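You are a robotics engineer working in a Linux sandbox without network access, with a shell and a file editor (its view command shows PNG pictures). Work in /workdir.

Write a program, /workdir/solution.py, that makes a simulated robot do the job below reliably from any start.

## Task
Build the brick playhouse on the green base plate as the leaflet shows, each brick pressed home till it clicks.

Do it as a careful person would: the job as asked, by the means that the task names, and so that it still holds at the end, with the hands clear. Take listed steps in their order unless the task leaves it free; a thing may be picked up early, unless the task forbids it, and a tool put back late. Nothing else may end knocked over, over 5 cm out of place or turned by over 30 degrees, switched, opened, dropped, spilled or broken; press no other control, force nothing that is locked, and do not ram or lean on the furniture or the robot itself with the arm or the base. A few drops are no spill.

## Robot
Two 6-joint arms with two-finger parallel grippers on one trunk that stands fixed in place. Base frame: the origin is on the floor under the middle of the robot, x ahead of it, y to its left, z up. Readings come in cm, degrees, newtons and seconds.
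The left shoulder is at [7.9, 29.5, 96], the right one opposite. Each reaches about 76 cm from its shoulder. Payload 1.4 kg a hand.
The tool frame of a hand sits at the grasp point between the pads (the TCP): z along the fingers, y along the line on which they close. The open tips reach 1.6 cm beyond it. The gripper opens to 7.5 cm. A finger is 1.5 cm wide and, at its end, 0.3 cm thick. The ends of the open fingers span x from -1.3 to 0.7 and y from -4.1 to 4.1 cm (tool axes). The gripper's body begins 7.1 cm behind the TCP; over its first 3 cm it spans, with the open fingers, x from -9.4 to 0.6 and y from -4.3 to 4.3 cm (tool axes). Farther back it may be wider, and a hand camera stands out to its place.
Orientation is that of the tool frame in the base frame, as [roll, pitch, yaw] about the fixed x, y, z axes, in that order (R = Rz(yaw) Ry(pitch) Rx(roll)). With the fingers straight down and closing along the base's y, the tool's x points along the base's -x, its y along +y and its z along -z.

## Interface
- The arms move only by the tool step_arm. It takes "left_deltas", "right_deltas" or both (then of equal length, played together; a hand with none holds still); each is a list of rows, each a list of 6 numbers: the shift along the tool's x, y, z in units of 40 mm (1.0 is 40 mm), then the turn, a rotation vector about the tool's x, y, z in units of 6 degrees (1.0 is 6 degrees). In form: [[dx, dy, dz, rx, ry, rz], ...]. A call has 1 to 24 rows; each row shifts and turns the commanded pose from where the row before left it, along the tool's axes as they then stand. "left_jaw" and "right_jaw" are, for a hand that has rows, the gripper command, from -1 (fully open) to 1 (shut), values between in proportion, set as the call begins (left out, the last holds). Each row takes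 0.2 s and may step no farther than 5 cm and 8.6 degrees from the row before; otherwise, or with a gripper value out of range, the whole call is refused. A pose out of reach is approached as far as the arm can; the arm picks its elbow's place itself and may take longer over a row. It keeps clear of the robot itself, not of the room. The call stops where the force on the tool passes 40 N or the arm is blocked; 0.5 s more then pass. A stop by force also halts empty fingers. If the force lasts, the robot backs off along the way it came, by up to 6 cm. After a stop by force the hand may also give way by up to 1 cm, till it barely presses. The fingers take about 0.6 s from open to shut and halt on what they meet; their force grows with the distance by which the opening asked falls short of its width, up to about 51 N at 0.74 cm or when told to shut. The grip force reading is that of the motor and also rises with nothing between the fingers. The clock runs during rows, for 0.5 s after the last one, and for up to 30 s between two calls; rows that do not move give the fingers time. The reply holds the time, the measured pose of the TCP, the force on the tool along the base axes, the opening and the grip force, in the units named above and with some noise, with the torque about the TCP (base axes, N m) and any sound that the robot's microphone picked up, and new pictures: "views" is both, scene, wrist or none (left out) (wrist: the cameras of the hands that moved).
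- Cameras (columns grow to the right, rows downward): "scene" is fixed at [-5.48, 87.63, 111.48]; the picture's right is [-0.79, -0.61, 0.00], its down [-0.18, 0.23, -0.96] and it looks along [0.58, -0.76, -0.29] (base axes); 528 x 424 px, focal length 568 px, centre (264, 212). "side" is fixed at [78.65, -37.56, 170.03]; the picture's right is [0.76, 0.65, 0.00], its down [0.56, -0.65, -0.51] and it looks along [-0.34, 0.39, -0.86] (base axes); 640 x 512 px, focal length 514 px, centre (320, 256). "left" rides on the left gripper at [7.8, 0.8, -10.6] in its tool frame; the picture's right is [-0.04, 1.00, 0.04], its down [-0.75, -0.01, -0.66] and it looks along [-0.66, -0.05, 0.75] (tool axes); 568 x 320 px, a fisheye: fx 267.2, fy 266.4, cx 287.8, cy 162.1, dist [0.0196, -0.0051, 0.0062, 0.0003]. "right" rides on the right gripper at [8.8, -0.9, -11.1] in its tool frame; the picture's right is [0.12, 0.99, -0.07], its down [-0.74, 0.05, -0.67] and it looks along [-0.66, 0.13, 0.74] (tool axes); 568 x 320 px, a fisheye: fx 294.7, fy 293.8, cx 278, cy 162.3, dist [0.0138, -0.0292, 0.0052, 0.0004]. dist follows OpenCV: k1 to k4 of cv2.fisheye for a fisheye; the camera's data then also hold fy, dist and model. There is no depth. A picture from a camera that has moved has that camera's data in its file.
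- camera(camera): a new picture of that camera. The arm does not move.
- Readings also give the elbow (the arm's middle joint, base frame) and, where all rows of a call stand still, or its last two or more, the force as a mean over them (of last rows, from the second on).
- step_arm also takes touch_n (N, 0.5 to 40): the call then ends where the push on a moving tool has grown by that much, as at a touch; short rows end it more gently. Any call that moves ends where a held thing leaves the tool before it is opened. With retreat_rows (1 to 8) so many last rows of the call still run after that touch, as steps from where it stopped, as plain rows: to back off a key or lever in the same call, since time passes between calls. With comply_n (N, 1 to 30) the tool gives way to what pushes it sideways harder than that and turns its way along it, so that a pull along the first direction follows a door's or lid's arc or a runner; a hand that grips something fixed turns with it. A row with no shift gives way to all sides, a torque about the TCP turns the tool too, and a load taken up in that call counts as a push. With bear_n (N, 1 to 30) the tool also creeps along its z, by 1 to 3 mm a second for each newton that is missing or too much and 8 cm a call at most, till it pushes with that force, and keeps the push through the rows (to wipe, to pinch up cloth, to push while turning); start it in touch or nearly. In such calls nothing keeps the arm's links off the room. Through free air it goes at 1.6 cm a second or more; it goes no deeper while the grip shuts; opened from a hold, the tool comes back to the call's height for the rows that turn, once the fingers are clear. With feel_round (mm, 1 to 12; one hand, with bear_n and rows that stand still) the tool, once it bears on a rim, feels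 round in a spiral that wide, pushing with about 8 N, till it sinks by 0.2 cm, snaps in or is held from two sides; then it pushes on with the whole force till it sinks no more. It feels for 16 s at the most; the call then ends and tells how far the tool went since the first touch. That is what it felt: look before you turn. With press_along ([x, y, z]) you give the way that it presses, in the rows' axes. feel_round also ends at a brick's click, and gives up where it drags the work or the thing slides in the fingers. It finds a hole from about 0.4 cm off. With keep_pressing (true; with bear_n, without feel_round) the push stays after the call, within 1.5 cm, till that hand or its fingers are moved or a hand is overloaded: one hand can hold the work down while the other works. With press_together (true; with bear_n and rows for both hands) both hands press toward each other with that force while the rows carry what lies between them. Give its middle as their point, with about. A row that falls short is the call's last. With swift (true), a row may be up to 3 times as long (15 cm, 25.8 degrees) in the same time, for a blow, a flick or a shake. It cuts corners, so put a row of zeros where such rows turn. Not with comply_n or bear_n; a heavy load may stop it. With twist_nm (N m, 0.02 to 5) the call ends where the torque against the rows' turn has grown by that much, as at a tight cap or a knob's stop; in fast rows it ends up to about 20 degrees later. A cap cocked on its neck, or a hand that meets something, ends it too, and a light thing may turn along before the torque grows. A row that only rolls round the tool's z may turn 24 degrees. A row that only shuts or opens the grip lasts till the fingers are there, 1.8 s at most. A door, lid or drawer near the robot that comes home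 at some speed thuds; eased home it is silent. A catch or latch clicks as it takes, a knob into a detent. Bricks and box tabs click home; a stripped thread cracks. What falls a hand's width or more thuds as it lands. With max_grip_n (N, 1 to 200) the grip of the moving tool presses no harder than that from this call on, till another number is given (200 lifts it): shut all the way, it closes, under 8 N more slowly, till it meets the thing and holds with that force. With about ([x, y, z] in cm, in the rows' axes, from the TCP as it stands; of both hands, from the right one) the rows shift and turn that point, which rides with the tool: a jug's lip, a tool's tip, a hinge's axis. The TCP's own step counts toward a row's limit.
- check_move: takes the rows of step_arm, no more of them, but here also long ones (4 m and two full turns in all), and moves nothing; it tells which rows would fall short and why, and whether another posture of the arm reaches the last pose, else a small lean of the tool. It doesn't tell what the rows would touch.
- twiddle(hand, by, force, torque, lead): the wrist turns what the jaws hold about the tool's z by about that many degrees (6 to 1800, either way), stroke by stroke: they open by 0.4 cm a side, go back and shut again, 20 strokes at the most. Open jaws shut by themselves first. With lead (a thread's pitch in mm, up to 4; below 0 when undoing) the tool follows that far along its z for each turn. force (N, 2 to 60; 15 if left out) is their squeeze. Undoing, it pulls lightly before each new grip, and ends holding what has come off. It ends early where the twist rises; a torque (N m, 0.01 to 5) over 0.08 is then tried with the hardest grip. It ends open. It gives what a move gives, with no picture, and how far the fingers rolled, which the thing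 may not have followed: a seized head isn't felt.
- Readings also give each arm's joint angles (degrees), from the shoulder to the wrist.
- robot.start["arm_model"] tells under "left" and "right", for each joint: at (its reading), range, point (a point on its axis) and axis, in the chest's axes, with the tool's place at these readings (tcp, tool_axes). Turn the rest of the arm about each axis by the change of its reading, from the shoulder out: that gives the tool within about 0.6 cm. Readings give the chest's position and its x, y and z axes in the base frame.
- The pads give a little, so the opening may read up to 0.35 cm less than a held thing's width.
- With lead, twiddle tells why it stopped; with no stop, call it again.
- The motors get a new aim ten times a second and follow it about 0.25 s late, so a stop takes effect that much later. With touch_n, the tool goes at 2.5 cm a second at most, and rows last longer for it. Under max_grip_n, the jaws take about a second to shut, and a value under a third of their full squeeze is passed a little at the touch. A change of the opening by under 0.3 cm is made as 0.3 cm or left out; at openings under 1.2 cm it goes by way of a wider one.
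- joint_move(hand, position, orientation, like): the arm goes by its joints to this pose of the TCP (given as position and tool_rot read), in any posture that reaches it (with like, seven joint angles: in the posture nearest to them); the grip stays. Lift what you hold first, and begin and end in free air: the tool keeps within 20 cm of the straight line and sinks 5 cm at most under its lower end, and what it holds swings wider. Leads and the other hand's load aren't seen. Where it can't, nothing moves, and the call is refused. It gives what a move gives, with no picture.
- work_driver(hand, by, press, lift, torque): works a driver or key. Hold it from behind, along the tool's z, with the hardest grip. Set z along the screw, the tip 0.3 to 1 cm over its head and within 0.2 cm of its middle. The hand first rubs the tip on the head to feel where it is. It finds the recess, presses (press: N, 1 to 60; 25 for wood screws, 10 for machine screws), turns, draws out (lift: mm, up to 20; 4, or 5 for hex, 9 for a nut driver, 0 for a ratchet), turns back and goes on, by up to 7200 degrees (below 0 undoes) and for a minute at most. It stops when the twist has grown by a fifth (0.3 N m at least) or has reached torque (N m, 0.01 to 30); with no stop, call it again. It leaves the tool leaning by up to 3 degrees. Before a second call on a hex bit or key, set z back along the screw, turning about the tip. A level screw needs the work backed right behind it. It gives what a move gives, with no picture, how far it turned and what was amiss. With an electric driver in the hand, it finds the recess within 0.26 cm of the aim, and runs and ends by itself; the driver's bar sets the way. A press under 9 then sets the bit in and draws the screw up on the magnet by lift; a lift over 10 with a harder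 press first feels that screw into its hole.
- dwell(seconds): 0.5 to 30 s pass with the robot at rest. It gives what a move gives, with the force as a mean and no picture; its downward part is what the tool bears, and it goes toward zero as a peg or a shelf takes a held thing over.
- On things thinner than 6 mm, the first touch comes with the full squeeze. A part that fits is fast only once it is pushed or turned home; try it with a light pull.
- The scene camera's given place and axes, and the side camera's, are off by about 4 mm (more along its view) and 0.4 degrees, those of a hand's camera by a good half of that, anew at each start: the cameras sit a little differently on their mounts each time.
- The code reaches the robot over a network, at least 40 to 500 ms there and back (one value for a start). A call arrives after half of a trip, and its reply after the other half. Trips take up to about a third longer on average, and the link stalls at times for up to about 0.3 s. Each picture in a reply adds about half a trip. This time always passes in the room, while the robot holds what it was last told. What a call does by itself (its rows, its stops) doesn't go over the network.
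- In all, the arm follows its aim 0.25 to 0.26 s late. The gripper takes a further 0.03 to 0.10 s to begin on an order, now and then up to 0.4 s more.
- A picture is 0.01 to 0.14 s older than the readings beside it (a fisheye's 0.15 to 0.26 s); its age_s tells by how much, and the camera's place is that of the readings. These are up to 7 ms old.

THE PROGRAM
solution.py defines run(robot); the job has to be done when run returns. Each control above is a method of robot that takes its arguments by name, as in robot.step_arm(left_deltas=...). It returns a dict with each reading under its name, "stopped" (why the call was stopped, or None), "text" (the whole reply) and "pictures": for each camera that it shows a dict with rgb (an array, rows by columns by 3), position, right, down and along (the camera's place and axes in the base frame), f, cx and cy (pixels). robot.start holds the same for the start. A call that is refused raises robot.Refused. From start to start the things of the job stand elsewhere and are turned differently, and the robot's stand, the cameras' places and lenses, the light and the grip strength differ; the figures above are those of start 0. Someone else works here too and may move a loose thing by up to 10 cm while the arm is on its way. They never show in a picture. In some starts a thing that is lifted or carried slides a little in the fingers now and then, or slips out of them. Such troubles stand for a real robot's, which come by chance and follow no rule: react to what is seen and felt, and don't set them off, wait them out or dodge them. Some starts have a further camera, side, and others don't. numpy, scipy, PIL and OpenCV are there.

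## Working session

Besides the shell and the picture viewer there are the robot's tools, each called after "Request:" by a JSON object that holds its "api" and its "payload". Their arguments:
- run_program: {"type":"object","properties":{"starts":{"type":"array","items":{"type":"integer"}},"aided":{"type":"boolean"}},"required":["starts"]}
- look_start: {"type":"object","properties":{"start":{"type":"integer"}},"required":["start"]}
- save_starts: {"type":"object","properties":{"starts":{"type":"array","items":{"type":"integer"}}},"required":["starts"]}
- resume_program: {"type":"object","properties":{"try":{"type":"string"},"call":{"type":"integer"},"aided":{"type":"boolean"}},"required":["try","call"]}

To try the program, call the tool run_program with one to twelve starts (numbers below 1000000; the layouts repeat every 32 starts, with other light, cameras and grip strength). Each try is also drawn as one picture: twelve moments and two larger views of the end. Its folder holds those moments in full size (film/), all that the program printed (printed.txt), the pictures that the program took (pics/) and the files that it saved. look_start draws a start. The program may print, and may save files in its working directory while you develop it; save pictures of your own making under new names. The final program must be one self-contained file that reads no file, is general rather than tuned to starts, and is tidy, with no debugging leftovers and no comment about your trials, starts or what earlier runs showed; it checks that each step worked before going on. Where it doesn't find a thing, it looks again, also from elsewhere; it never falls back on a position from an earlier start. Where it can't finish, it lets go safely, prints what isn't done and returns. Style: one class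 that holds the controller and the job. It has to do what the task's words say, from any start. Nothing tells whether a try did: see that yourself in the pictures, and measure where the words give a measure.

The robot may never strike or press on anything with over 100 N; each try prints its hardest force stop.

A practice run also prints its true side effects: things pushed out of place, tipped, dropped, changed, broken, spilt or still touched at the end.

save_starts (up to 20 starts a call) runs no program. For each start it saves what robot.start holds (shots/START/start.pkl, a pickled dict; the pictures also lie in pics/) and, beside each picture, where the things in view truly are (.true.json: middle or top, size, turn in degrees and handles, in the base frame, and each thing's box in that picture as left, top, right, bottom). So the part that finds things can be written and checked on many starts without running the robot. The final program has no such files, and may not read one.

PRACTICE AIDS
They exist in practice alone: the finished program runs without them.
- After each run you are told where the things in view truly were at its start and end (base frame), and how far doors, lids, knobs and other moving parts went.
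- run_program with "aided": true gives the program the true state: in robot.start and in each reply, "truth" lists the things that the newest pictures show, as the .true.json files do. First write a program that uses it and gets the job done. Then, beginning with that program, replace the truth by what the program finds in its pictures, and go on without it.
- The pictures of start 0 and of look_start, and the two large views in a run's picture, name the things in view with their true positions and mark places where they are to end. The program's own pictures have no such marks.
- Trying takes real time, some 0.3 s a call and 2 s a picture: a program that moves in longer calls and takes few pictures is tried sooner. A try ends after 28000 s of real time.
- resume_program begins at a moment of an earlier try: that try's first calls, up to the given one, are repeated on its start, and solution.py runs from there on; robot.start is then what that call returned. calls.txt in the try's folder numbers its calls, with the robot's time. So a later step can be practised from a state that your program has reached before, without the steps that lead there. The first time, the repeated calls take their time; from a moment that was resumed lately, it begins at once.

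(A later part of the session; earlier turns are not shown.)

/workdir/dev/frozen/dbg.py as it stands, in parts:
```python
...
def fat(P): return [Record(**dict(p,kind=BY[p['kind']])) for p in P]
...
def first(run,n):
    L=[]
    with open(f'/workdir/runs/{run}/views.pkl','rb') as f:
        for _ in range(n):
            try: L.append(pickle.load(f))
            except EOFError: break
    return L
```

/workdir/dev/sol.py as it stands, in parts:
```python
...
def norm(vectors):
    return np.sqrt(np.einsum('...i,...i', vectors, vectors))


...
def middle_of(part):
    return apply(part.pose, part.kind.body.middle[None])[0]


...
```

Request:
{"api": "run_program", "payload": {"starts": [330,331,332,333,334,335,336,337,338,339,340,341], "aided": true}}

```text
start 330: the program ran to its end; ended at 1106 s after 552 calls; force stops 1, the hardest at 40 N; side effects: none; picture: runs/037_start330/film.png
truly, at the start (base frame, cm): green base plate middle [51.2, 3.1, 74.7], turned -97.0 degrees; yellow two-by-three brick middle [50.7, 39.9, 75.3], turned 160.0 degrees; yellow two-by-three brick middle [49.0, 32.3, 75.3], turned 94.0 degrees; yellow one-by-two brick middle [33.6, 40.6, 75.3], turned 141.0 degrees; grey two-by-two building tile middle [53.8, -35.7, 74.4], turned 49.0 degrees; blue one-by-two brick middle [44.2, 37.3, 75.3], turned -120.0 degrees; blue one-by-two brick middle [31.7, 23.8, 75.3], turned 50.0 degrees; yellow one-by-six brick middle [42.8, -26.5, 75.3], turned -67.0 degrees; red round brick middle [36.4, -36.4, 75.3], turned 107.0 degrees; yellow one-by-six brick middle [34.4, -15.6, 75.3], turned 115.0 degrees; white one-by-two window frame middle [34.4, 32.9, 76.3], turned 161.0 degrees; white one-by-two window frame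 middle [33.5, 16.7, 76.3], turned -124.0 degrees; white three-by-six building plate middle [43.5, 21.2, 74.7], turned 99.0 degrees; yellow two-by-three brick middle [52.7, -17.0, 75.3], turned 151.0 degrees; orange two-by-three sloped brick middle [50.7, -28.7, 75.3], turned -162.0 degrees; orange two-by-three sloped brick middle [52.5, -48.0, 74.4], turned -138.0 degrees
truly, at the end (base frame, cm): green base plate middle [44.2, 0.6, 74.7], turned -123.0 degrees; yellow two-by-three brick middle [39.6, -2.1, 75.9], turned -33.0 degrees; yellow two-by-three brick middle [43.0, 3.3, 75.9], turned 147.0 degrees; yellow one-by-two brick middle [40.0, 1.5, 75.9], turned 57.0 degrees; grey two-by-two building tile middle [46.0, -2.4, 75.1], turned 57.0 degrees; blue one-by-two brick middle [44.9, -5.5, 75.9], turned -123.0 degrees; blue one-by-two brick middle [48.4, -0.2, 75.9], turned 57.0 degrees; yellow one-by-six brick middle [39.9, 1.5, 77.9], turned 57.0 degrees; red round brick middle [50.3, 4.3, 75.9], turned 57.0 degrees; yellow one-by-six brick middle [39.9, 1.5, 79.8], turned 57.0 degrees; white one-by-two window frame middle [44.4, 2.4, 78.8], turned 57.0 degrees; white one-by-two window frame middle [40.9, -3.0, 78.8], turned -123.0 degrees; white three-by-six building plate middle [41.3, 0.6, 81.1], turned -123.0 degrees; yellow two-by-three brick middle [41.3, 0.6, 82.3], turned 147.0 degrees; orange two-by-three sloped brick middle [40.4, -0.7, 84.3], turned -123.0 degrees; orange two-by-three sloped brick middle [42.1, 1.9, 84.3], turned 57.0 degrees
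built 18

start 331: the program ran to its end; ended at 1351 s after 657 calls; force stops 1, the hardest at 40 N; side effects: none; picture: runs/037_start331/film.png
truly, at the start (base frame, cm): green base plate middle [46.0, 9.7, 74.4], turned 3.0 degrees; yellow two-by-three brick middle [38.2, 50.2, 74.7], turned -19.0 degrees; yellow two-by-three brick middle [52.5, 35.1, 75.1], turned -178.0 degrees; yellow one-by-two brick middle [51.3, 49.6, 75.1], turned 111.0 degrees; grey two-by-two building tile middle [32.5, -13.0, 73.3], turned 108.0 degrees; blue one-by-two brick middle [41.3, 55.7, 74.2], turned 109.0 degrees; blue one-by-two brick middle [66.0, 17.6, 75.1], turned -176.0 degrees; yellow one-by-six brick middle [39.3, -28.0, 75.1], turned 64.0 degrees; red round brick middle [57.1, -25.6, 75.1], turned 3.0 degrees; yellow one-by-six brick middle [41.4, -11.8, 75.1], turned 21.0 degrees; white one-by-two window frame middle [42.3, 36.5, 76.0], turned 77.0 degrees; white one-by-two window frame middle [34.9, 24.3, 75.1], turned -25.0 degrees; white three-by-six building plate middle [51.4, 28.1, 74.4], turned 25.0 degrees; yellow two-by-three brick middle [52.6, -33.8, 75.1], turned 96.0 degrees; orange two-by-three sloped brick middle [58.5, 45.9, 75.1], turned 79.0 degrees; orange two-by-three sloped brick middle [45.0, -36.4, 74.7], turned -152.0 degrees
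truly, at the end (base frame, cm): green base plate middle [46.7, 10.2, 74.4], turned 3.0 degrees; yellow two-by-three brick middle [48.2, 12.6, 75.7], turned -87.0 degrees; yellow two-by-three brick middle [41.8, 12.3, 75.7], turned 93.0 degrees; yellow one-by-two brick middle [44.9, 14.1, 75.7], turned 3.0 degrees; grey two-by-two building tile middle [45.3, 6.9, 74.9], turned -177.0 degrees; blue one-by-two brick middle [42.2, 5.9, 75.7], turned 3.0 degrees; blue one-by-two brick middle [48.5, 6.2, 75.7], turned -177.0 degrees; yellow one-by-six brick middle [44.9, 14.1, 79.6], turned 3.0 degrees; red round brick middle [53.3, 7.3, 75.7], turned -87.0 degrees; yellow one-by-six brick middle [44.9, 14.1, 77.7], turned -177.0 degrees; white one-by-two window frame middle [41.9, 10.7, 78.6], turned 3.0 degrees; white one-by-two window frame middle [48.3, 11.0, 78.6], turned -177.0 degrees; white three-by-six building plate middle [45.0, 12.5, 80.9], turned 3.0 degrees; yellow two-by-three brick middle [45.0, 12.5, 82.1], turned -87.0 degrees; orange two-by-three sloped brick middle [41.8, 12.3, 82.1], turned -177.0 degrees; orange two-by-three sloped brick middle [43.4, 12.4, 84.1], turned -177.0 degrees
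built 18

start 332: the program ran to its end; ended at 1061 s after 495 calls; force stops 0; side effects: none; picture: runs/037_start332/film.png
truly, at the start (base frame, cm): green base plate middle [37.8, 2.5, 75.1], turned 172.0 degrees; yellow two-by-three brick middle [48.7, 17.7, 75.7], turned -120.0 degrees; yellow two-by-three brick middle [29.8, 33.8, 75.7], turned -128.0 degrees; yellow one-by-two brick middle [46.3, 46.3, 75.7], turned -44.0 degrees; grey two-by-two building tile middle [44.0, -20.0, 74.9], turned -107.0 degrees; blue one-by-two brick middle [31.6, 44.2, 75.7], turned 173.0 degrees; blue one-by-two brick middle [46.5, 24.3, 75.7], turned -92.0 degrees; yellow one-by-six brick middle [36.3, -37.1, 75.7], turned -115.0 degrees; red round brick middle [54.0, -27.2, 75.7], turned -114.0 degrees; yellow one-by-six brick middle [36.9, -14.5, 75.7], turned 69.0 degrees; white one-by-two window frame middle [47.1, 35.9, 76.7], turned 84.0 degrees; white one-by-two window frame middle [31.3, 18.2, 76.7], turned -131.0 degrees; white three-by-six building plate middle [39.5, 18.6, 75.1], turned 92.0 degrees; yellow two-by-three brick middle [45.1, 42.3, 75.7], turned -173.0 degrees; orange two-by-three sloped brick middle [40.4, 33.6, 75.7], turned 79.0 degrees; orange two-by-three sloped brick middle [30.2, -28.6, 75.3], turned -80.0 degrees
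truly, at the end (base frame, cm): green base plate middle [37.9, 2.7, 75.1], turned 172.0 degrees; yellow two-by-three brick middle [39.8, 4.9, 76.4], turned -98.0 degrees; yellow two-by-three brick middle [36.7, 5.3, 82.8], turned 82.0 degrees; yellow one-by-two brick middle [36.9, 6.9, 76.4], turned 172.0 degrees; grey two-by-two building tile middle [35.9, -0.2, 75.5], turned -8.0 degrees; blue one-by-two brick middle [38.9, -1.5, 76.4], turned 172.0 degrees; blue one-by-two brick middle [32.6, -0.6, 76.4], turned -8.0 degrees; yellow one-by-six brick middle [36.9, 6.9, 78.3], turned 172.0 degrees; red round brick middle [43.8, -1.4, 76.4], turned 172.0 degrees; yellow one-by-six brick middle [36.9, 6.9, 80.2], turned -8.0 degrees; white one-by-two window frame middle [33.3, 4.2, 79.2], turned -8.0 degrees; white one-by-two window frame middle [39.6, 3.3, 79.2], turned 172.0 degrees; white three-by-six building plate middle [36.7, 5.3, 81.5], turned -8.0 degrees; yellow two-by-three brick middle [33.5, 5.8, 76.4], turned 82.0 degrees; orange two-by-three sloped brick middle [39.8, 4.9, 82.8], turned -8.0 degrees; orange two-by-three sloped brick middle [33.5, 5.8, 82.8], turned 172.0 degrees
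built 18

start 333: the program ran to its end; ended at 1446 s after 608 calls; force stops 1, the hardest at 40 N; side effects: none; picture: runs/037_start333/film.png
truly, at the start (base frame, cm): green base plate middle [44.6, -18.0, 76.1], turned -1.0 degrees; yellow two-by-three brick middle [58.7, -23.1, 76.7], turned 68.0 degrees; yellow two-by-three brick middle [52.6, 15.6, 76.7], turned -150.0 degrees; yellow one-by-two brick middle [48.2, 33.7, 75.8], turned 145.0 degrees; grey two-by-two building tile middle [39.5, -37.8, 75.9], turned 30.0 degrees; blue one-by-two brick middle [37.4, 24.8, 76.7], turned -159.0 degrees; blue one-by-two brick middle [31.4, -11.1, 76.7], turned 134.0 degrees; yellow one-by-six brick middle [50.6, -49.9, 76.7], turned -141.0 degrees; red round brick middle [38.6, -46.5, 76.7], turned 155.0 degrees; yellow one-by-six brick middle [33.5, -29.4, 76.7], turned 89.0 degrees; white one-by-two window frame middle [36.6, 19.0, 77.7], turned -54.0 degrees; white one-by-two window frame middle [49.5, 1.0, 77.7], turned 168.0 degrees; white three-by-six building plate middle [38.4, 4.4, 76.1], turned -65.0 degrees; yellow two-by-three brick middle [43.8, 14.8, 76.7], turned 45.0 degrees; orange two-by-three sloped brick middle [57.7, -30.5, 76.7], turned 77.0 degrees; orange two-by-three sloped brick middle [26.6, -46.0, 76.4], turned -159.0 degrees
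truly, at the end (base frame, cm): green base plate middle [39.0, -8.4, 76.1], turned 78.0 degrees; yellow two-by-three brick middle [36.3, -9.5, 83.8], turned 168.0 degrees; yellow two-by-three brick middle [35.7, -12.6, 77.3], turned 168.0 degrees; yellow one-by-two brick middle [34.8, -9.1, 77.3], turned 78.0 degrees; grey two-by-two building tile middle [41.8, -10.6, 76.5], turned -12.0 degrees; blue one-by-two brick middle [43.3, -7.7, 77.4], turned 78.0 degrees; blue one-by-two brick middle [41.9, -13.9, 77.4], turned 78.0 degrees; yellow one-by-six brick middle [34.8, -9.1, 81.2], turned -102.0 degrees; red round brick middle [43.4, -2.8, 77.4], turned 168.0 degrees; yellow one-by-six brick middle [34.8, -9.1, 79.3], turned 78.0 degrees; white one-by-two window frame middle [37.2, -12.9, 80.2], turned 78.0 degrees; white one-by-two window frame middle [38.5, -6.7, 80.2], turned 78.0 degrees; white three-by-six building plate middle [36.3, -9.5, 82.5], turned -102.0 degrees; yellow two-by-three brick middle [37.0, -6.3, 77.4], turned -12.0 degrees; orange two-by-three sloped brick middle [36.6, -7.9, 85.7], turned 78.0 degrees; orange two-by-three sloped brick middle [35.7, -12.6, 83.7], turned -102.0 degrees
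built 18

start 334: the program ran to its end; ended at 1169 s after 496 calls; force stops 0; side effects: none; picture: runs/037_start334/film.png
truly, at the start (base frame, cm): green base plate middle [41.0, 1.6, 75.1], turned 168.0 degrees; yellow two-by-three brick middle [42.9, 42.6, 75.7], turned 112.0 degrees; yellow two-by-three brick middle [40.7, -16.0, 75.7], turned -138.0 degrees; yellow one-by-two brick middle [33.4, 48.1, 74.8], turned -144.0 degrees; grey two-by-two building tile middle [44.1, -42.2, 74.5], turned -125.0 degrees; blue one-by-two brick middle [37.8, 49.6, 74.8], turned -89.0 degrees; blue one-by-two brick middle [54.5, 14.8, 75.7], turned -126.0 degrees; yellow one-by-six brick middle [51.9, -23.9, 75.7], turned -94.0 degrees; red round brick middle [32.2, -29.9, 75.7], turned 95.0 degrees; yellow one-by-six brick middle [35.1, -16.7, 75.7], turned -123.0 degrees; white one-by-two window frame middle [25.9, 35.9, 76.7], turned 67.0 degrees; white one-by-two window frame middle [28.7, 17.3, 76.7], turned 76.0 degrees; white three-by-six building plate middle [37.6, 20.1, 75.1], turned 133.0 degrees; yellow two-by-three brick middle [46.4, -28.8, 75.7], turned -65.0 degrees; orange two-by-three sloped brick middle [35.0, 32.3, 75.7], turned 136.0 degrees; orange two-by-three sloped brick middle [46.8, 21.6, 75.7], turned 172.0 degrees
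truly, at the end (base frame, cm): green base plate middle [37.5, 2.9, 75.1], turned 175.0 degrees; yellow two-by-three brick middle [32.9, 5.7, 76.4], turned 85.0 degrees; yellow two-by-three brick middle [36.1, 5.5, 82.8], turned -95.0 degrees; yellow one-by-two brick middle [36.2, 7.1, 76.4], turned -5.0 degrees; grey two-by-two building tile middle [35.6, -0.1, 75.5], turned 175.0 degrees; blue one-by-two brick middle [32.4, -0.7, 76.4], turned 176.0 degrees; blue one-by-two brick middle [38.8, -1.2, 76.4], turned 175.0 degrees; yellow one-by-six brick middle [36.2, 7.1, 78.3], turned 175.0 degrees; red round brick middle [43.6, -0.8, 76.4], turned 175.0 degrees; yellow one-by-six brick middle [36.2, 7.1, 80.2], turned 175.0 degrees; white one-by-two window frame middle [39.1, 3.6, 79.3], turned -5.0 degrees; white one-by-two window frame middle [32.8, 4.1, 79.3], turned -5.0 degrees; white three-by-six building plate middle [36.1, 5.5, 81.5], turned 175.0 degrees; yellow two-by-three brick middle [39.3, 5.2, 76.4], turned -95.0 degrees; orange two-by-three sloped brick middle [32.9, 5.7, 82.8], turned 175.0 degrees; orange two-by-three sloped brick middle [34.5, 5.6, 84.7], turned 175.0 degrees
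built 18

start 335: the program ran to its end; ended at 1626 s after 671 calls; force stops 0; side effects: none; picture: runs/037_start335/film.png
truly, at the start (base frame, cm): green base plate middle [46.2, -1.3, 75.0], turned -13.0 degrees; yellow two-by-three brick middle [52.9, 33.2, 75.3], turned 148.0 degrees; yellow two-by-three brick middle [35.1, 18.3, 75.6], turned 152.0 degrees; yellow one-by-two brick middle [39.5, -12.8, 75.6], turned 44.0 degrees; grey two-by-two building tile middle [56.8, -42.4, 74.8], turned -20.0 degrees; blue one-by-two brick middle [42.9, 31.2, 75.6], turned 17.0 degrees; blue one-by-two brick middle [49.1, 25.4, 75.6], turned -137.0 degrees; yellow one-by-six brick middle [33.7, -46.6, 75.6], turned 9.0 degrees; red round brick middle [55.3, -24.6, 75.6], turned 170.0 degrees; yellow one-by-six brick middle [38.0, -29.6, 75.6], turned -172.0 degrees; white one-by-two window frame middle [31.5, 24.4, 75.7], turned -32.0 degrees; white one-by-two window frame middle [58.2, -5.3, 76.6], turned 128.0 degrees; white three-by-six building plate middle [33.7, 7.7, 75.0], turned -69.0 degrees; yellow two-by-three brick middle [44.7, 18.5, 75.6], turned 113.0 degrees; orange two-by-three sloped brick middle [31.7, -26.3, 75.5], turned -84.0 degrees; orange two-by-three sloped brick middle [32.5, -38.7, 75.6], turned 27.0 degrees
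truly, at the end (base frame, cm): green base plate middle [44.0, -1.1, 75.0], turned -13.0 degrees; yellow two-by-three brick middle [46.1, 0.9, 76.3], turned 77.0 degrees; yellow two-by-three brick middle [42.9, 1.6, 82.7], turned 77.0 degrees; yellow one-by-two brick middle [43.3, 3.2, 76.3], turned 167.0 degrees; grey two-by-two building tile middle [41.7, -3.9, 75.4], turned 77.0 degrees; blue one-by-two brick middle [44.6, -5.4, 76.3], turned 167.0 degrees; blue one-by-two brick middle [38.4, -3.9, 76.3], turned 167.0 degrees; yellow one-by-six brick middle [43.3, 3.2, 80.1], turned -13.0 degrees; red round brick middle [49.5, -5.6, 76.3], turned 77.0 degrees; yellow one-by-six brick middle [43.3, 3.2, 78.2], turned 167.0 degrees; white one-by-two window frame middle [39.5, 0.7, 79.1], turned 167.0 degrees; white one-by-two window frame middle [45.7, -0.7, 79.2], turned 167.0 degrees; white three-by-six building plate middle [42.9, 1.6, 81.4], turned 167.0 degrees; yellow two-by-three brick middle [39.8, 2.3, 76.3], turned 77.0 degrees; orange two-by-three sloped brick middle [39.8, 2.3, 82.7], turned 167.0 degrees; orange two-by-three sloped brick middle [41.4, 1.9, 84.6], turned 167.0 degrees
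built 18

start 336: the program ran to its end; ended at 1174 s after 537 calls; force stops 0; side effects: none; picture: runs/037_start336/film.png
truly, at the start (base frame, cm): green base plate middle [51.7, -3.1, 76.0], turned 119.0 degrees; yellow two-by-three brick middle [37.6, 25.1, 76.7], turned 8.0 degrees; yellow two-by-three brick middle [32.5, 2.6, 76.7], turned -68.0 degrees; yellow one-by-two brick middle [32.7, 35.5, 76.7], turned 157.0 degrees; grey two-by-two building tile middle [49.4, -36.6, 75.8], turned 178.0 degrees; blue one-by-two brick middle [30.8, 45.0, 75.8], turned 49.0 degrees; blue one-by-two brick middle [28.2, -0.9, 75.8], turned 128.0 degrees; yellow one-by-six brick middle [33.6, -33.2, 76.7], turned -39.0 degrees; red round brick middle [56.3, -31.4, 76.7], turned -107.0 degrees; yellow one-by-six brick middle [37.9, -20.5, 76.7], turned -124.0 degrees; white one-by-two window frame middle [27.2, 29.4, 76.7], turned -84.0 degrees; white one-by-two window frame middle [46.8, 19.8, 77.6], turned -39.0 degrees; white three-by-six building plate middle [37.3, 16.7, 76.0], turned -7.0 degrees; yellow two-by-three brick middle [54.7, -17.1, 76.7], turned 112.0 degrees; orange two-by-three sloped brick middle [48.2, -29.3, 76.7], turned -156.0 degrees; orange two-by-three sloped brick middle [47.6, -46.2, 76.3], turned -118.0 degrees
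truly, at the end (base frame, cm): green base plate middle [38.7, 0.7, 76.0], turned 110.0 degrees; yellow two-by-three brick middle [37.0, -1.6, 83.7], turned 20.0 degrees; yellow two-by-three brick middle [38.1, -4.6, 77.3], turned 20.0 degrees; yellow one-by-two brick middle [35.5, -2.2, 77.3], turned 110.0 degrees; grey two-by-two building tile middle [42.2, 0.3, 76.4], turned -160.0 degrees; blue one-by-two brick middle [41.9, 3.6, 77.3], turned -70.0 degrees; blue one-by-two brick middle [44.1, -2.4, 77.3], turned 110.0 degrees; yellow one-by-six brick middle [35.5, -2.2, 81.1], turned 110.0 degrees; red round brick middle [39.5, 7.8, 77.3], turned -70.0 degrees; yellow one-by-six brick middle [35.5, -2.2, 79.2], turned -70.0 degrees; white one-by-two window frame middle [37.4, 1.9, 80.2], turned -70.0 degrees; white one-by-two window frame middle [39.6, -4.1, 80.2], turned -70.0 degrees; white three-by-six building plate middle [37.0, -1.6, 82.4], turned -70.0 degrees; yellow two-by-three brick middle [35.9, 1.4, 77.3], turned -160.0 degrees; orange two-by-three sloped brick middle [37.5, -3.1, 85.6], turned -70.0 degrees; orange two-by-three sloped brick middle [38.1, -4.6, 83.7], turned -70.0 degrees
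built 18

start 337: the program ran to its end; ended at 2292 s after 948 calls; force stops 0; side effects: none; picture: runs/037_start337/film.png
truly, at the start (base frame, cm): green base plate middle [61.5, -1.2, 76.0], turned -93.0 degrees; yellow two-by-three brick middle [62.7, 36.0, 76.7], turned 96.0 degrees; yellow two-by-three brick middle [51.6, 10.2, 76.7], turned 155.0 degrees; yellow one-by-two brick middle [51.7, 44.8, 75.8], turned -54.0 degrees; grey two-by-two building tile middle [71.8, -32.5, 75.8], turned -23.0 degrees; blue one-by-two brick middle [43.1, 38.7, 76.7], turned 24.0 degrees; blue one-by-two brick middle [67.2, 9.9, 76.7], turned 32.0 degrees; yellow one-by-six brick middle [51.7, -41.4, 76.7], turned 52.0 degrees; red round brick middle [47.3, -22.4, 76.2], turned 131.0 degrees; yellow one-by-six brick middle [55.9, -17.5, 76.7], turned 122.0 degrees; white one-by-two window frame middle [39.2, 23.0, 75.4], turned -73.0 degrees; white one-by-two window frame middle [52.0, 4.3, 77.6], turned 177.0 degrees; white three-by-six building plate middle [57.6, 19.7, 76.0], turned 71.0 degrees; yellow two-by-three brick middle [49.3, -31.2, 76.6], turned -126.0 degrees; orange two-by-three sloped brick middle [65.5, -14.3, 76.7], turned 118.0 degrees; orange two-by-three sloped brick middle [63.2, -46.9, 75.8], turned 119.0 degrees
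truly, at the end (base frame, cm): green base plate middle [50.7, 13.5, 76.0], turned -84.0 degrees; yellow two-by-three brick middle [53.2, 12.2, 77.3], turned 6.0 degrees; yellow two-by-three brick middle [52.6, 18.5, 77.3], turned -174.0 degrees; yellow one-by-two brick middle [54.5, 15.5, 77.3], turned -84.0 degrees; grey two-by-two building tile middle [47.3, 14.8, 76.5], turned -84.0 degrees; blue one-by-two brick middle [46.2, 17.9, 77.3], turned -84.0 degrees; blue one-by-two brick middle [47.2, 9.8, 78.7], turned -84.0 degrees; yellow one-by-six brick middle [54.5, 15.5, 81.2], turned 96.0 degrees; red round brick middle [48.2, 6.8, 77.3], turned -174.0 degrees; yellow one-by-six brick middle [54.5, 15.5, 79.3], turned -84.0 degrees; white one-by-two window frame middle [51.7, 12.0, 80.2], turned 96.0 degrees; white one-by-two window frame middle [51.0, 18.4, 80.2], turned -84.0 degrees; white three-by-six building plate middle [52.9, 15.4, 82.5], turned 96.0 degrees; yellow two-by-three brick middle [52.9, 15.4, 83.7], turned -174.0 degrees; orange two-by-three sloped brick middle [53.1, 13.8, 85.7], turned -84.0 degrees; orange two-by-three sloped brick middle [52.7, 17.0, 85.7], turned 96.0 degrees
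built 17

start 338: the program ran to its end; ended at 1493 s after 628 calls; force stops 0; side effects: none; picture: runs/037_start338/film.png
truly, at the start (base frame, cm): green base plate middle [58.4, 15.5, 74.6], turned -86.0 degrees; yellow two-by-three brick middle [35.1, 45.3, 74.8], turned 75.0 degrees; yellow two-by-three brick middle [38.2, 3.7, 75.2], turned 103.0 degrees; yellow one-by-two brick middle [46.8, 66.7, 74.3], turned -177.0 degrees; grey two-by-two building tile middle [53.7, -26.1, 73.5], turned 179.0 degrees; blue one-by-two brick middle [51.0, 57.4, 75.2], turned 30.0 degrees; blue one-by-two brick middle [34.3, 36.2, 74.3], turned 130.0 degrees; yellow one-by-six brick middle [36.3, -25.1, 75.0], turned -86.0 degrees; red round brick middle [45.4, 33.3, 75.2], turned 180.0 degrees; yellow one-by-six brick middle [43.1, 0.8, 75.2], turned 68.0 degrees; white one-by-two window frame middle [35.6, 54.6, 75.3], turned -33.0 degrees; white one-by-two window frame middle [44.1, 13.2, 76.2], turned 13.0 degrees; white three-by-six building plate middle [39.0, 26.5, 74.6], turned -47.0 degrees; yellow two-by-three brick middle [49.8, 41.9, 75.2], turned 170.0 degrees; orange two-by-three sloped brick middle [55.2, 45.3, 75.2], turned -147.0 degrees; orange two-by-three sloped brick middle [53.7, -9.7, 75.2], turned 170.0 degrees
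truly, at the end (base frame, cm): green base plate middle [48.7, 14.2, 74.6], turned -109.0 degrees; yellow two-by-three brick middle [45.9, 13.5, 82.3], turned 161.0 degrees; yellow two-by-three brick middle [47.0, 16.5, 75.9], turned 161.0 degrees; yellow one-by-two brick middle [44.4, 14.0, 75.9], turned 71.0 degrees; grey two-by-two building tile middle [51.2, 11.7, 75.0], turned 71.0 degrees; blue one-by-two brick middle [53.0, 14.4, 75.9], turned 71.0 degrees; blue one-by-two brick middle [51.0, 8.4, 75.9], turned 71.0 degrees; yellow one-by-six brick middle [44.4, 14.0, 79.7], turned 71.0 degrees; red round brick middle [53.8, 19.3, 75.9], turned -19.0 degrees; yellow one-by-six brick middle [44.4, 14.0, 77.8], turned -109.0 degrees; white one-by-two window frame middle [48.5, 16.0, 78.8], turned -109.0 degrees; white one-by-two window frame middle [46.4, 9.9, 78.8], turned 71.0 degrees; white three-by-six building plate middle [45.9, 13.5, 81.0], turned -109.0 degrees; yellow two-by-three brick middle [44.9, 10.4, 75.9], turned -19.0 degrees; orange two-by-three sloped brick middle [46.9, 16.5, 82.3], turned 71.0 degrees; orange two-by-three sloped brick middle [45.4, 12.0, 84.2], turned -109.0 degrees
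built 18

start 339: the program ran to its end; ended at 1170 s after 543 calls; force stops 1, the hardest at 40 N; side effects: none; picture: runs/037_start339/film.png
truly, at the start (base frame, cm): green base plate middle [40.8, 8.7, 75.0], turned 157.0 degrees; yellow two-by-three brick middle [55.3, 22.8, 75.6], turned 110.0 degrees; yellow two-by-three brick middle [48.3, 38.3, 75.6], turned -83.0 degrees; yellow one-by-two brick middle [29.0, 49.0, 75.6], turned -31.0 degrees; grey two-by-two building tile middle [53.9, -24.2, 74.7], turned 86.0 degrees; blue one-by-two brick middle [36.2, 44.9, 75.6], turned -109.0 degrees; blue one-by-two brick middle [36.1, 31.1, 75.6], turned -113.0 degrees; yellow one-by-six brick middle [32.7, -23.4, 74.3], turned 120.0 degrees; red round brick middle [30.5, 23.8, 75.6], turned -177.0 degrees; yellow one-by-six brick middle [39.9, -12.5, 75.6], turned 24.0 degrees; white one-by-two window frame middle [30.4, 39.8, 76.6], turned 106.0 degrees; white one-by-two window frame middle [26.6, 32.0, 74.3], turned -108.0 degrees; white three-by-six building plate middle [45.5, 27.5, 75.0], turned -133.0 degrees; yellow two-by-three brick middle [32.0, -13.9, 75.1], turned -53.0 degrees; orange two-by-three sloped brick middle [47.1, 48.3, 75.6], turned -28.0 degrees; orange two-by-three sloped brick middle [55.2, -4.0, 75.6], turned 113.0 degrees
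truly, at the end (base frame, cm): green base plate middle [39.9, 9.1, 75.0], turned 150.0 degrees; yellow two-by-three brick middle [40.0, 6.2, 82.6], turned -120.0 degrees; yellow two-by-three brick middle [42.8, 4.6, 76.2], turned -120.0 degrees; yellow one-by-two brick middle [39.2, 4.8, 76.2], turned -30.0 degrees; grey two-by-two building tile middle [42.9, 11.0, 75.4], turned 60.0 degrees; blue one-by-two brick middle [40.5, 13.3, 76.2], turned 150.0 degrees; blue one-by-two brick middle [46.0, 10.1, 76.3], turned 150.0 degrees; yellow one-by-six brick middle [39.2, 4.8, 80.1], turned -30.0 degrees; red round brick middle [36.0, 15.1, 76.2], turned -120.0 degrees; yellow one-by-six brick middle [39.2, 4.8, 78.2], turned -30.0 degrees; white one-by-two window frame middle [43.6, 6.0, 79.1], turned 150.0 degrees; white one-by-two window frame middle [38.1, 9.2, 79.1], turned 150.0 degrees; white three-by-six building plate middle [40.0, 6.2, 81.4], turned 150.0 degrees; yellow two-by-three brick middle [37.3, 7.8, 76.2], turned 60.0 degrees; orange two-by-three sloped brick middle [42.8, 4.6, 82.6], turned -30.0 degrees; orange two-by-three sloped brick middle [38.7, 7.0, 84.6], turned 150.0 degrees
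built 18

start 340: the program ran to its end; ended at 1308 s after 641 calls; force stops 0; side effects: none; picture: runs/037_start340/film.png
truly, at the start (base frame, cm): green base plate middle [48.1, 10.9, 75.8], turned -175.0 degrees; yellow two-by-three brick middle [40.1, 40.1, 76.4], turned 166.0 degrees; yellow two-by-three brick middle [50.7, -31.6, 76.4], turned 14.0 degrees; yellow one-by-two brick middle [30.5, 51.6, 76.0], turned 97.0 degrees; grey two-by-two building tile middle [37.3, -12.0, 75.6], turned 150.0 degrees; blue one-by-two brick middle [45.0, 45.0, 76.4], turned -140.0 degrees; blue one-by-two brick middle [49.3, 29.8, 76.4], turned -173.0 degrees; yellow one-by-six brick middle [35.6, -31.2, 76.4], turned -146.0 degrees; red round brick middle [50.2, -21.8, 76.4], turned -174.0 degrees; yellow one-by-six brick middle [32.1, -8.8, 76.4], turned 91.0 degrees; white one-by-two window frame middle [27.0, 50.6, 76.5], turned -79.0 degrees; white one-by-two window frame middle [34.5, 18.1, 77.4], turned 30.0 degrees; white three-by-six building plate middle [41.1, 27.0, 75.8], turned -9.0 degrees; yellow two-by-three brick middle [34.1, 11.3, 76.4], turned -162.0 degrees; orange two-by-three sloped brick middle [53.0, -8.4, 76.4], turned -70.0 degrees; orange two-by-three sloped brick middle [31.9, -23.0, 76.4], turned -39.0 degrees
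truly, at the end (base frame, cm): green base plate middle [40.2, 5.9, 75.8], turned -107.0 degrees; yellow two-by-three brick middle [36.5, 2.0, 77.0], turned -16.0 degrees; yellow two-by-three brick middle [37.4, 5.1, 83.5], turned 163.0 degrees; yellow one-by-two brick middle [35.9, 5.5, 77.0], turned 73.0 degrees; grey two-by-two building tile middle [42.8, 3.5, 76.2], turned 74.0 degrees; blue one-by-two brick middle [42.6, 0.2, 77.1], turned 73.0 degrees; blue one-by-two brick middle [44.4, 6.3, 77.1], turned -107.0 degrees; yellow one-by-six brick middle [35.9, 5.5, 80.9], turned -107.0 degrees; red round brick middle [45.0, 11.1, 77.1], turned 163.0 degrees; yellow one-by-six brick middle [35.9, 5.5, 79.0], turned 73.0 degrees; white one-by-two window frame middle [39.8, 7.7, 79.9], turned -107.0 degrees; white one-by-two window frame middle [38.0, 1.5, 79.9], turned 73.0 degrees; white three-by-six building plate middle [37.4, 5.1, 82.2], turned -107.0 degrees; yellow two-by-three brick middle [38.3, 8.1, 77.0], turned -17.0 degrees; orange two-by-three sloped brick middle [37.8, 6.6, 85.4], turned 73.0 degrees; orange two-by-three sloped brick middle [36.9, 3.5, 85.4], turned -107.0 degrees
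built 18

start 341: the program ran to its end; ended at 1570 s after 654 calls; force stops 0; side effects: none; picture: runs/037_start341/film.png
truly, at the start (base frame, cm): green base plate middle [37.7, -0.1, 75.9], turned 82.0 degrees; yellow two-by-three brick middle [53.4, 37.4, 76.5], turned 105.0 degrees; yellow two-by-three brick middle [42.5, 32.5, 76.5], turned 40.0 degrees; yellow one-by-two brick middle [47.6, 47.6, 75.6], turned 135.0 degrees; grey two-by-two building tile middle [51.4, -23.2, 75.7], turned -59.0 degrees; blue one-by-two brick middle [40.7, 47.0, 75.2], turned 19.0 degrees; blue one-by-two brick middle [29.7, 24.1, 75.6], turned 161.0 degrees; yellow one-by-six brick middle [37.1, -28.3, 76.5], turned 15.0 degrees; red round brick middle [42.5, -19.1, 76.5], turned 5.0 degrees; yellow one-by-six brick middle [34.6, -17.3, 76.5], turned -121.0 degrees; white one-by-two window frame middle [36.4, 29.0, 77.5], turned 29.0 degrees; white one-by-two window frame middle [28.6, 12.7, 76.6], turned 123.0 degrees; white three-by-six building plate middle [51.8, 8.2, 75.9], turned -9.0 degrees; yellow two-by-three brick middle [26.9, -20.3, 76.2], turned 29.0 degrees; orange two-by-three sloped brick middle [53.4, -11.4, 76.5], turned -176.0 degrees; orange two-by-three sloped brick middle [44.3, -34.1, 76.5], turned -101.0 degrees
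truly, at the end (base frame, cm): green base plate middle [37.8, 0.1, 75.9], turned 83.0 degrees; yellow two-by-three brick middle [35.2, -1.2, 83.6], turned -7.0 degrees; yellow two-by-three brick middle [34.9, -4.4, 77.2], turned -7.0 degrees; yellow one-by-two brick middle [33.7, -1.0, 77.2], turned 83.0 degrees; grey two-by-two building tile middle [40.8, -1.8, 76.3], turned -7.0 degrees; blue one-by-two brick middle [42.0, 1.3, 77.2], turned 83.0 degrees; blue one-by-two brick middle [41.2, -5.1, 77.2], turned 83.0 degrees; yellow one-by-six brick middle [33.7, -1.0, 79.1], turned 83.0 degrees; red round brick middle [41.8, 6.1, 77.2], turned -6.0 degrees; yellow one-by-six brick middle [33.7, -1.0, 81.0], turned -97.0 degrees; white one-by-two window frame middle [36.5, -4.5, 80.0], turned 83.0 degrees; white one-by-two window frame middle [37.2, 1.8, 80.0], turned 83.0 degrees; white three-by-six building plate middle [35.2, -1.2, 82.3], turned -97.0 degrees; yellow two-by-three brick middle [35.6, 2.0, 77.2], turned 173.0 degrees; orange two-by-three sloped brick middle [35.0, -2.8, 85.5], turned -97.0 degrees; orange two-by-three sloped brick middle [34.9, -4.4, 83.6], turned -97.0 degrees
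built 18
```

```bash
cd /workdir; ./sm '037*' | cut -c1-220; sed -n '/=== 17 /,$p' runs/037_start337/log.txt | cut -c1-170 | grep -v "held sc" | head -90
```

```text
## 037_start330 {'white window': 1}
4@160:p?p..E <blue 1x2 brick is not where it was>  11@325:p.....Ec#h1  17@487:pDp...cE!c(due1)h1 A16/1 A15/1 A17/1
[552|154] END built 18 t 1105.7 cpu 61 MB 453
## 037_start331 {'grey tile': 2}
8@276:pDp?pDp..cE <yellow 1x6 brick is not where it was>  11@386:p....Ec#h1
[657|188] END built 18 t 1350.8 cpu 73 MB 457
## 037_start332 {'blue 1x2 brick': -1}

[495|156] END built 18 t 1061.2 cpu 70 MB 524
## 037_start333 {}
7@275:p..c#E
[608|182] END built 18 t 1445.6 cpu 70 MB 506
## 037_start334 {}

[496|151] END built 18 t 1169.1 cpu 59 MB 474
## 037_start335 {}
16@507:p?p?p?p?pDp...Ech1 <pictures of orange slope do not agree>
[671|196] END built 18 t 1626.0 cpu 81 MB 487
## 037_start336 {}
17@492:p..cE!!(due2)h1 A16/2 A15/2 A17/2
[537|157] END built 18 t 1173.6 cpu 58 MB 459
## 037_start337 {'white window': -1}
0@74:pDpDpDpDpDS  6@351:pDpDp..cE  10@511:pDpDp...cE  11@566:pDp.?h1 <base plate is not where it was; letting go, as studs may hold brick>  15@724:pDp.!.E(due1)h2 A13/0  16@785:pDpDp.....Eh1  17@849:? <dark grey 2x2 bric
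[948|238] END built 17 t 2291.6 cpu 103 MB 446
## 037_start338 {}
15@473:pDp......E!c(due1)h2 A13/1 A12/1 A15/1
[628|180] END built 18 t 1493.1 cpu 67 MB 466
## 037_start339 {'grey tile': 1}
8@218:pDpDp....cE  10@295:pDpDp..cE  11@343:p...Ec#h2  12@372:p?p?p......cE!ch1 <fingers did not close on yellow 2x3 brick as they should|yellow 2x3 brick is not where it was>
[543|157] END built 18 t 1170.0 cpu 76 MB 510
## 037_start340 {}
11@336:p....E?pKf.......Eh2 <white 3x6 plate has not clicked>  15@495:p?pDp.......Ech2 <orange slope is not where it was>  17@605:p.............cE
[641|200] END built 18 t 1307.5 cpu 75 MB 463
## 037_start341 {}
4@152:p..........................................EKf?...........................................EKf?Dp...cE <blue 1x2 brick does not go onto its studs>  17@606:p...cE!c(due1)h1 A16/1 A15/1 A17/1
[654|256] END built 18 t 1569.6 cpu 98 MB 485
[849|208] === 17 dark grey 2x2 brick t 1965.1 cpu 94 min 59.8
Giving up, as no dark grey 2x2 brick is to be found. Not pressed home: dark grey 2x2 brick (step 9).
[947|238] === 17 getting the hands clear t 2287.6 cpu 103 min 64.5
[948|238] END built 17 t 2291.6 cpu 103 MB 446
```

View /workdir/runs/037_start337/film.png

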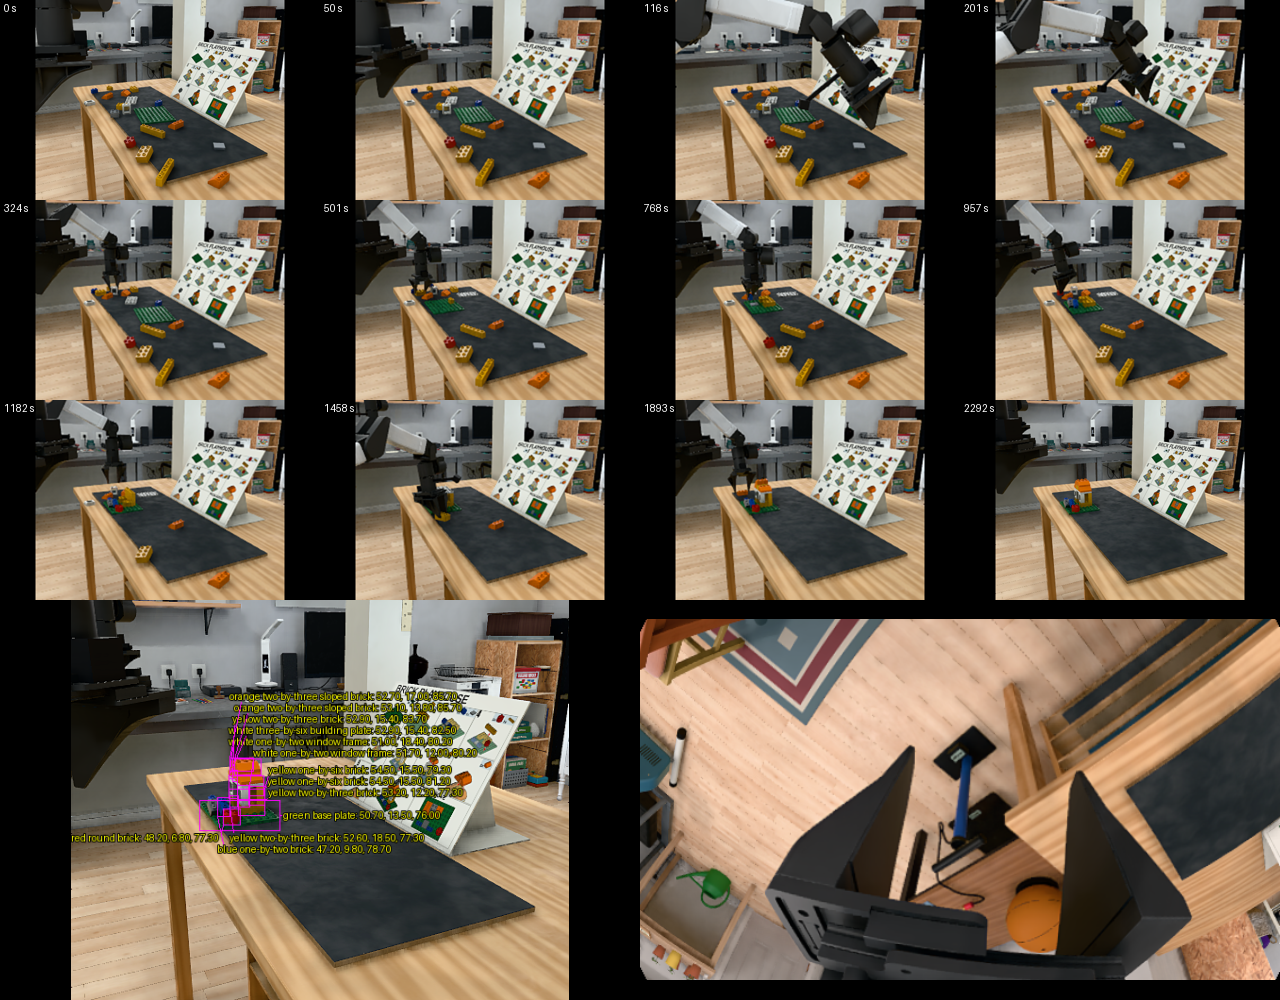

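```bash
cd /workdir && sed -n '1,/=== 7 /p' runs/037_start337/log.txt | cut -c1-150 | grep -v "held sc" | awk '/=== 0 yellow/{skip=1} /=== 3 /{skip=0} !skip' | head -110; cat dev/pv | head -30
```

```text
[0|0] === 0 making room t 0.0 cpu 0 min 0.0
[2|0] === 0 looking round t 6.0 cpu 0 min 0.1
[74|27] survey {'white window': -1} [0.72 0.72 0.76 0.77] mat [15.99 41.89]
[74|27] === 0 step 1 t 226.9 cpu 12 min 3.9
[74|27] site [61.65 -0.99] 86 -> [51.58 14.55] -83 [784.49 912.6   49.12] 5
[74|27] pick yellow 2x3 brick [51.67 10.05 76.76] lean 0 sc 0.93
[82|28]   grip left sc 0.92 slant 0 miss [ 0.12 -0.1   0.08] {'left': -0.05}
[85|29]   put down [45.72 34.61 75.67] lean 0 tip 0
[92|30] pick dark grey 2x2 brick [47.12  3.08 76.67] lean 0 sc 0.91
[98|31]   grip left sc 0.85 slant 11 miss [ 0.01 -0.03 -0.16] {'left': -0.05}
[101|32]   put down [53.   36.97 75.67] lean 0 tip 0
[108|33] pick white window [51.8   4.03 77.69] lean 0 sc 0.95
[113|34]   grip left sc 0.92 slant 10 miss [-0.12 -0.07  0.15] {'left': -0.05}
[116|35]   put down [52.03 32.32 75.67] lean 0 tip 0
[122|36] pick white 3x6 plate [57.46 19.4  76.03] lean 0 sc 0.91
[131|38]   grip left sc 0.94 slant 33 miss [-0.17 -0.08 -0.01] {'left': -0.04}
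[134|39]   put down [67.79 26.61 75.67] lean 0 tip 0
[140|40] pick blue 1x2 brick [67.15  9.53 76.71] lean 0 sc 0.87
[147|41]   grip left sc 0.85 slant 46 miss [-0.07 -0.11 -0.19] {'left': -0.04}
[150|42]   put down [51.33 38.28 75.67] lean 0 tip 0
[175|45] slid [52.29 13.39] 95
[247|65] === 3 grey tile t 607.6 cpu 32 min 17.8
[247|65] pick grey tile [ 72.03 -32.5   76.18] lean 0 sc 0.85
[262|66]   grip right sc 0.82 slant 45 miss [-0.01 -0.    0.07] {'left': -0.04, 'right': -0.01}
[265|67]   put down [50.06 -2.64 75.61] lean 0 tip 0
[271|68] pick grey tile [50.06 -2.64 75.93] lean 0 sc 0.80
[280|69]   grip left sc 0.76 slant 11 miss [-0.18  0.01 -0.09] {'left': -0.08, 'right': -0.01}
[286|71]   seat [-0.13 -0.29  2.81] aside [0.2  0.13] rot [0.4 0.2 0.8] Fz 0.9
[288|72]   seat [-0.    0.04  0.2 ] aside [0.01 0.01] rot [-0.3 -0.5 -0.1] Fz 4.3
[289|73]   seat [ 0.4  -0.12  0.32] aside [ 0.16 -0.39] rot [0.1 0.3 0.2] Fz 4.0
[290|74]   seat [ 0.27 -0.08  0.32] aside [ 0.11 -0.26] rot [ 0.2  0.3 -0. ] Fz 3.5
[291|75]   seat [0.   0.03 0.21] aside [0.01 0.01] rot [-0.1 -0.3  0.1] Fz 2.8
[292|75]   engaged True [] slant 10
[296|77]   off 0.09 [0.   0.09 0.13] left slant 5
[299|77]      heard click
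[301|78]   due 0 HOME ['click'] 1
[301|78] === 4 blue 1x2 brick t 733.6 cpu 39 min 22.9
[303|79] pick blue 1x2 brick [42.92 38.81 76.23] lean 0 sc 0.77
[307|80]   grip left sc 0.83 slant 0 miss [-0.02 -0.2   0.11] {'left': -0.08, 'right': -0.01}
[313|82]   seat [0.1  0.08 2.87] aside [-0.08  0.08] rot [-0.7 -0.5 -0.4] Fz 0.1
[320|83]   seat [-0.01 -0.09  0.14] aside [0.02 0.01] rot [-0.2 -0.4  0.1] Fz 2.0
[321|83]      heard click
[321|83]   engaged True ['click'] slant 0
[325|84]   due 0 HOME ['click'] 0
[325|84] === 5 blue 1x2 brick t 783.4 cpu 41 min 24.6
[325|84] pick blue 1x2 brick [51.62 38.5  78.35] lean 10 sc 0.76
[333|85]   grip left sc 0.78 slant 11 miss [-0.13  0.08  0.16] {'left': -0.08, 'right': -0.01}
[339|87]   seat [-0.14 -0.55  3.26] aside [-0.67 -0.22] rot [-0.6 -0.3  0.2] Fz 0.5
[344|88]   seat [ 0.22 -0.78  2.16] aside [-0.93  0.11] rot [-0.9 -0.6  0.3] Fz 13.4
[345|89]   seat [ 0.23 -0.69  2.34] aside [-0.85  0.14] rot [-0.8 -2.8  0.5] Fz 14.1
[346|90]   seat [ 0.26 -0.68  2.31] aside [-0.84  0.17] rot [-0.8 -2.1  0.2] Fz 13.8
[347|90]      heard click
[347|91]   seat [0.17 0.05 2.3 ] aside [-0.09  0.14] rot [-0.3 -0.2  0.2] Fz 14.5
[347|91]   engaged True ['click'] slant 1
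[351|92]   due 0 HOME ['click'] 0
[351|92] === 6 red round brick t 852.5 cpu 44 min 27.7
[351|92] pick red round brick [ 47.13 -22.35  76.01] lean 19 sc 0.76
[361|93]   grip right sc 0.74 slant 14 miss [-0.01  0.04  0.02] {'left': -0.08, 'right': -0.01}
[364|94]   put down [50.06 -2.64 75.62] lean 0 tip 0
[370|95] pick red round brick [50.06 -2.64 76.58] lean 0 sc 0.80
[379|96]   grip left sc 0.84 slant 11 miss [-0.04  0.1   0.15] {'left': -0.08, 'right': -0.01}
[382|97]   put down [45.72 34.61 75.62] lean 0 tip 0
[390|98] pick red round brick [45.72 34.61 76.58] lean 0 sc 0.80
[395|99]   grip left sc 0.89 slant 11 miss [-0.09  0.05  0.09] {'left': -0.08, 'right': -0.01}
[400|101]   seat [ 0.01 -0.01  2.79] aside [-0.22 -0.02] rot [-0.9 -0.  -0.6] Fz -0.3
[406|102]   seat [-0.03 -0.04  0.3 ] aside [-0.01 -0.03] rot [ 0.2  0.3 -0.3] Fz 4.2
[407|102]      heard click
[407|102]   engaged True ['click'] slant 11
[411|103]   due 0 HOME ['click'] 0
[411|103] === 7 yellow 1x6 brick t 990.0 cpu 49 min 31.6
#!/usr/bin/env python3
"""pv run:i,j,k ... [z=1] [raw]: pictures with the model as it was before"""
from dbg import *
ims=[]; z=[float(a[2:]) for a in sys.argv if a.startswith('z=')]; z=z[0] if z else .75; crop=[eval(a[2:]) for a in sys.argv if a.startswith('c=')]; crop=crop[0] if crop else None
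for a in sys.argv[1:]:
    if ':' not in a: continue
    r,idx=a.split(':'); L=load(r)
    for i in eval('[%s]'%idx):
        l=L[i]; v=vw(l); st=L[i+1]['before'] if 'after' in sys.argv and i+1<len(L) else l['before']; P=[]
        if 'raw' not in sys.argv and l['plate'] is not None:
            P=standing(l['plate'],HOUSE[:st['built']])*('house' in sys.argv)+fat(st['loose'])+([Record(kind=BY[st['held']['kind']],pose=v.tool@st['held']['pose'])] if st['held'] else [])
        ims.append(tag(draw(v,P,z,crop=crop,mask=False),f"{r.split('start')[1]}:{i} c{l['call']} {l['hand'][0]} st{l['studs']}"))
sheet(ims,min(len(ims),max(1,1300//ims[0].shape[1])))
```

```bash
cd /workdir/dev && python - <<'E'
from dbg import *
L=first('037_start337',92)
for l in L[30:47]+L[78:87]:
    st=l['before']; print(l['i'],l['call'],[(p['kind'][:6],middle_of(fat([p])[0]).round(1).tolist(),round(float(p['score']),2),round(float(p['detail']),1)) for p in st['loose'] if norm(p['pose'][:2,3]-(52,36))<7])
E
./pv 037_start337:32,35,42,84,85,86 z=0.75
```

```text
30 94 [('yellow', [45.7, 34.6, 76.6], 0.8, 0.0)]
31 101 [('yellow', [45.7, 34.6, 76.6], 0.8, 0.0)]
32 104 [('yellow', [45.7, 34.6, 76.6], 0.8, 0.0)]
33 110 [('yellow', [45.5, 34.5, 76.5], 0.87, 16.4), ('dark g', [53.0, 37.0, 76.6], 0.8, 0.0)]
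34 116 [('yellow', [45.5, 34.5, 76.5], 0.87, 16.4), ('dark g', [53.0, 37.0, 76.6], 0.8, 0.0)]
35 118 [('yellow', [45.5, 34.5, 76.5], 0.87, 16.4), ('dark g', [53.0, 37.0, 76.6], 0.8, 0.0)]
36 124 [('yellow', [45.5, 34.4, 76.6], 0.81, 14.9), ('dark g', [53.0, 37.0, 76.6], 0.8, 0.0), ('white ', [52.0, 32.3, 77.6], 0.8, 0.0)]
37 126 [('yellow', [45.5, 34.4, 76.6], 0.81, 14.9), ('white ', [52.0, 32.8, 77.6], 0.7, 3.6)]
38 134 [('white ', [52.0, 32.8, 77.6], 0.7, 3.6), ('yellow', [45.5, 34.4, 76.6], 0.81, 14.9)]
39 136 [('white ', [52.0, 32.8, 77.6], 0.7, 3.6), ('yellow', [45.5, 34.4, 76.6], 0.81, 14.9)]
40 142 [('white ', [52.0, 32.8, 77.6], 0.7, 3.6), ('yellow', [45.5, 34.4, 76.6], 0.81, 14.9)]
41 150 [('white ', [52.0, 32.8, 77.6], 0.7, 3.6), ('yellow', [45.5, 34.4, 76.6], 0.81, 14.9)]
42 152 [('white ', [52.0, 32.8, 77.6], 0.7, 3.6), ('yellow', [45.5, 34.4, 76.6], 0.81, 14.9)]
43 159 [('yellow', [45.7, 34.4, 76.3], 0.88, 10.6), ('white ', [53.3, 32.2, 77.2], 0.62, 6.1), ('blue 1', [51.3, 38.3, 76.6], 0.8, 0.0)]
44 175 [('yellow', [45.7, 34.4, 76.3], 0.88, 10.6), ('white ', [53.3, 32.2, 77.2], 0.62, 6.1), ('blue 1', [51.3, 38.3, 76.6], 0.8, 0.0)]
45 179 [('yellow', [45.7, 34.4, 76.3], 0.88, 10.6), ('white ', [53.3, 32.2, 77.2], 0.62, 6.1), ('blue 1', [51.3, 38.3, 76.6], 0.8, 0.0)]
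46 185 [('white ', [53.3, 32.2, 77.2], 0.62, 6.1), ('yellow', [45.7, 34.4, 76.3], 0.88, 10.6), ('blue 1', [51.5, 38.2, 78.4], 0.76, 8.6)]
78 303 [('blue 1', [51.5, 38.4, 78.3], 0.68, 0.0)]
79 305 [('white ', [51.8, 32.7, 77.5], 0.91, 14.1), ('blue 1', [51.6, 38.5, 78.3], 0.76, 14.4)]
80 310 [('blue 1', [51.6, 38.5, 78.3], 0.76, 14.4), ('white ', [51.8, 32.7, 77.5], 0.91, 14.1)]
81 313 [('blue 1', [51.6, 38.5, 78.3], 0.76, 14.4), ('white ', [51.8, 32.7, 77.5], 0.91, 14.1)]
82 320 [('blue 1', [51.6, 38.5, 78.3], 0.76, 14.4), ('white ', [51.8, 32.7, 77.5], 0.91, 14.1)]
83 325 [('blue 1', [51.6, 38.5, 78.3], 0.76, 14.4), ('white ', [51.8, 32.7, 77.5], 0.91, 14.1)]
84 328 [('blue 1', [51.6, 38.5, 78.3], 0.76, 14.4), ('white ', [51.8, 32.7, 77.5], 0.91, 14.1)]
85 336 [('white ', [51.8, 32.7, 77.5], 0.91, 14.1)]
86 339 [('white ', [51.8, 32.7, 77.5], 0.91, 14.1)]
```

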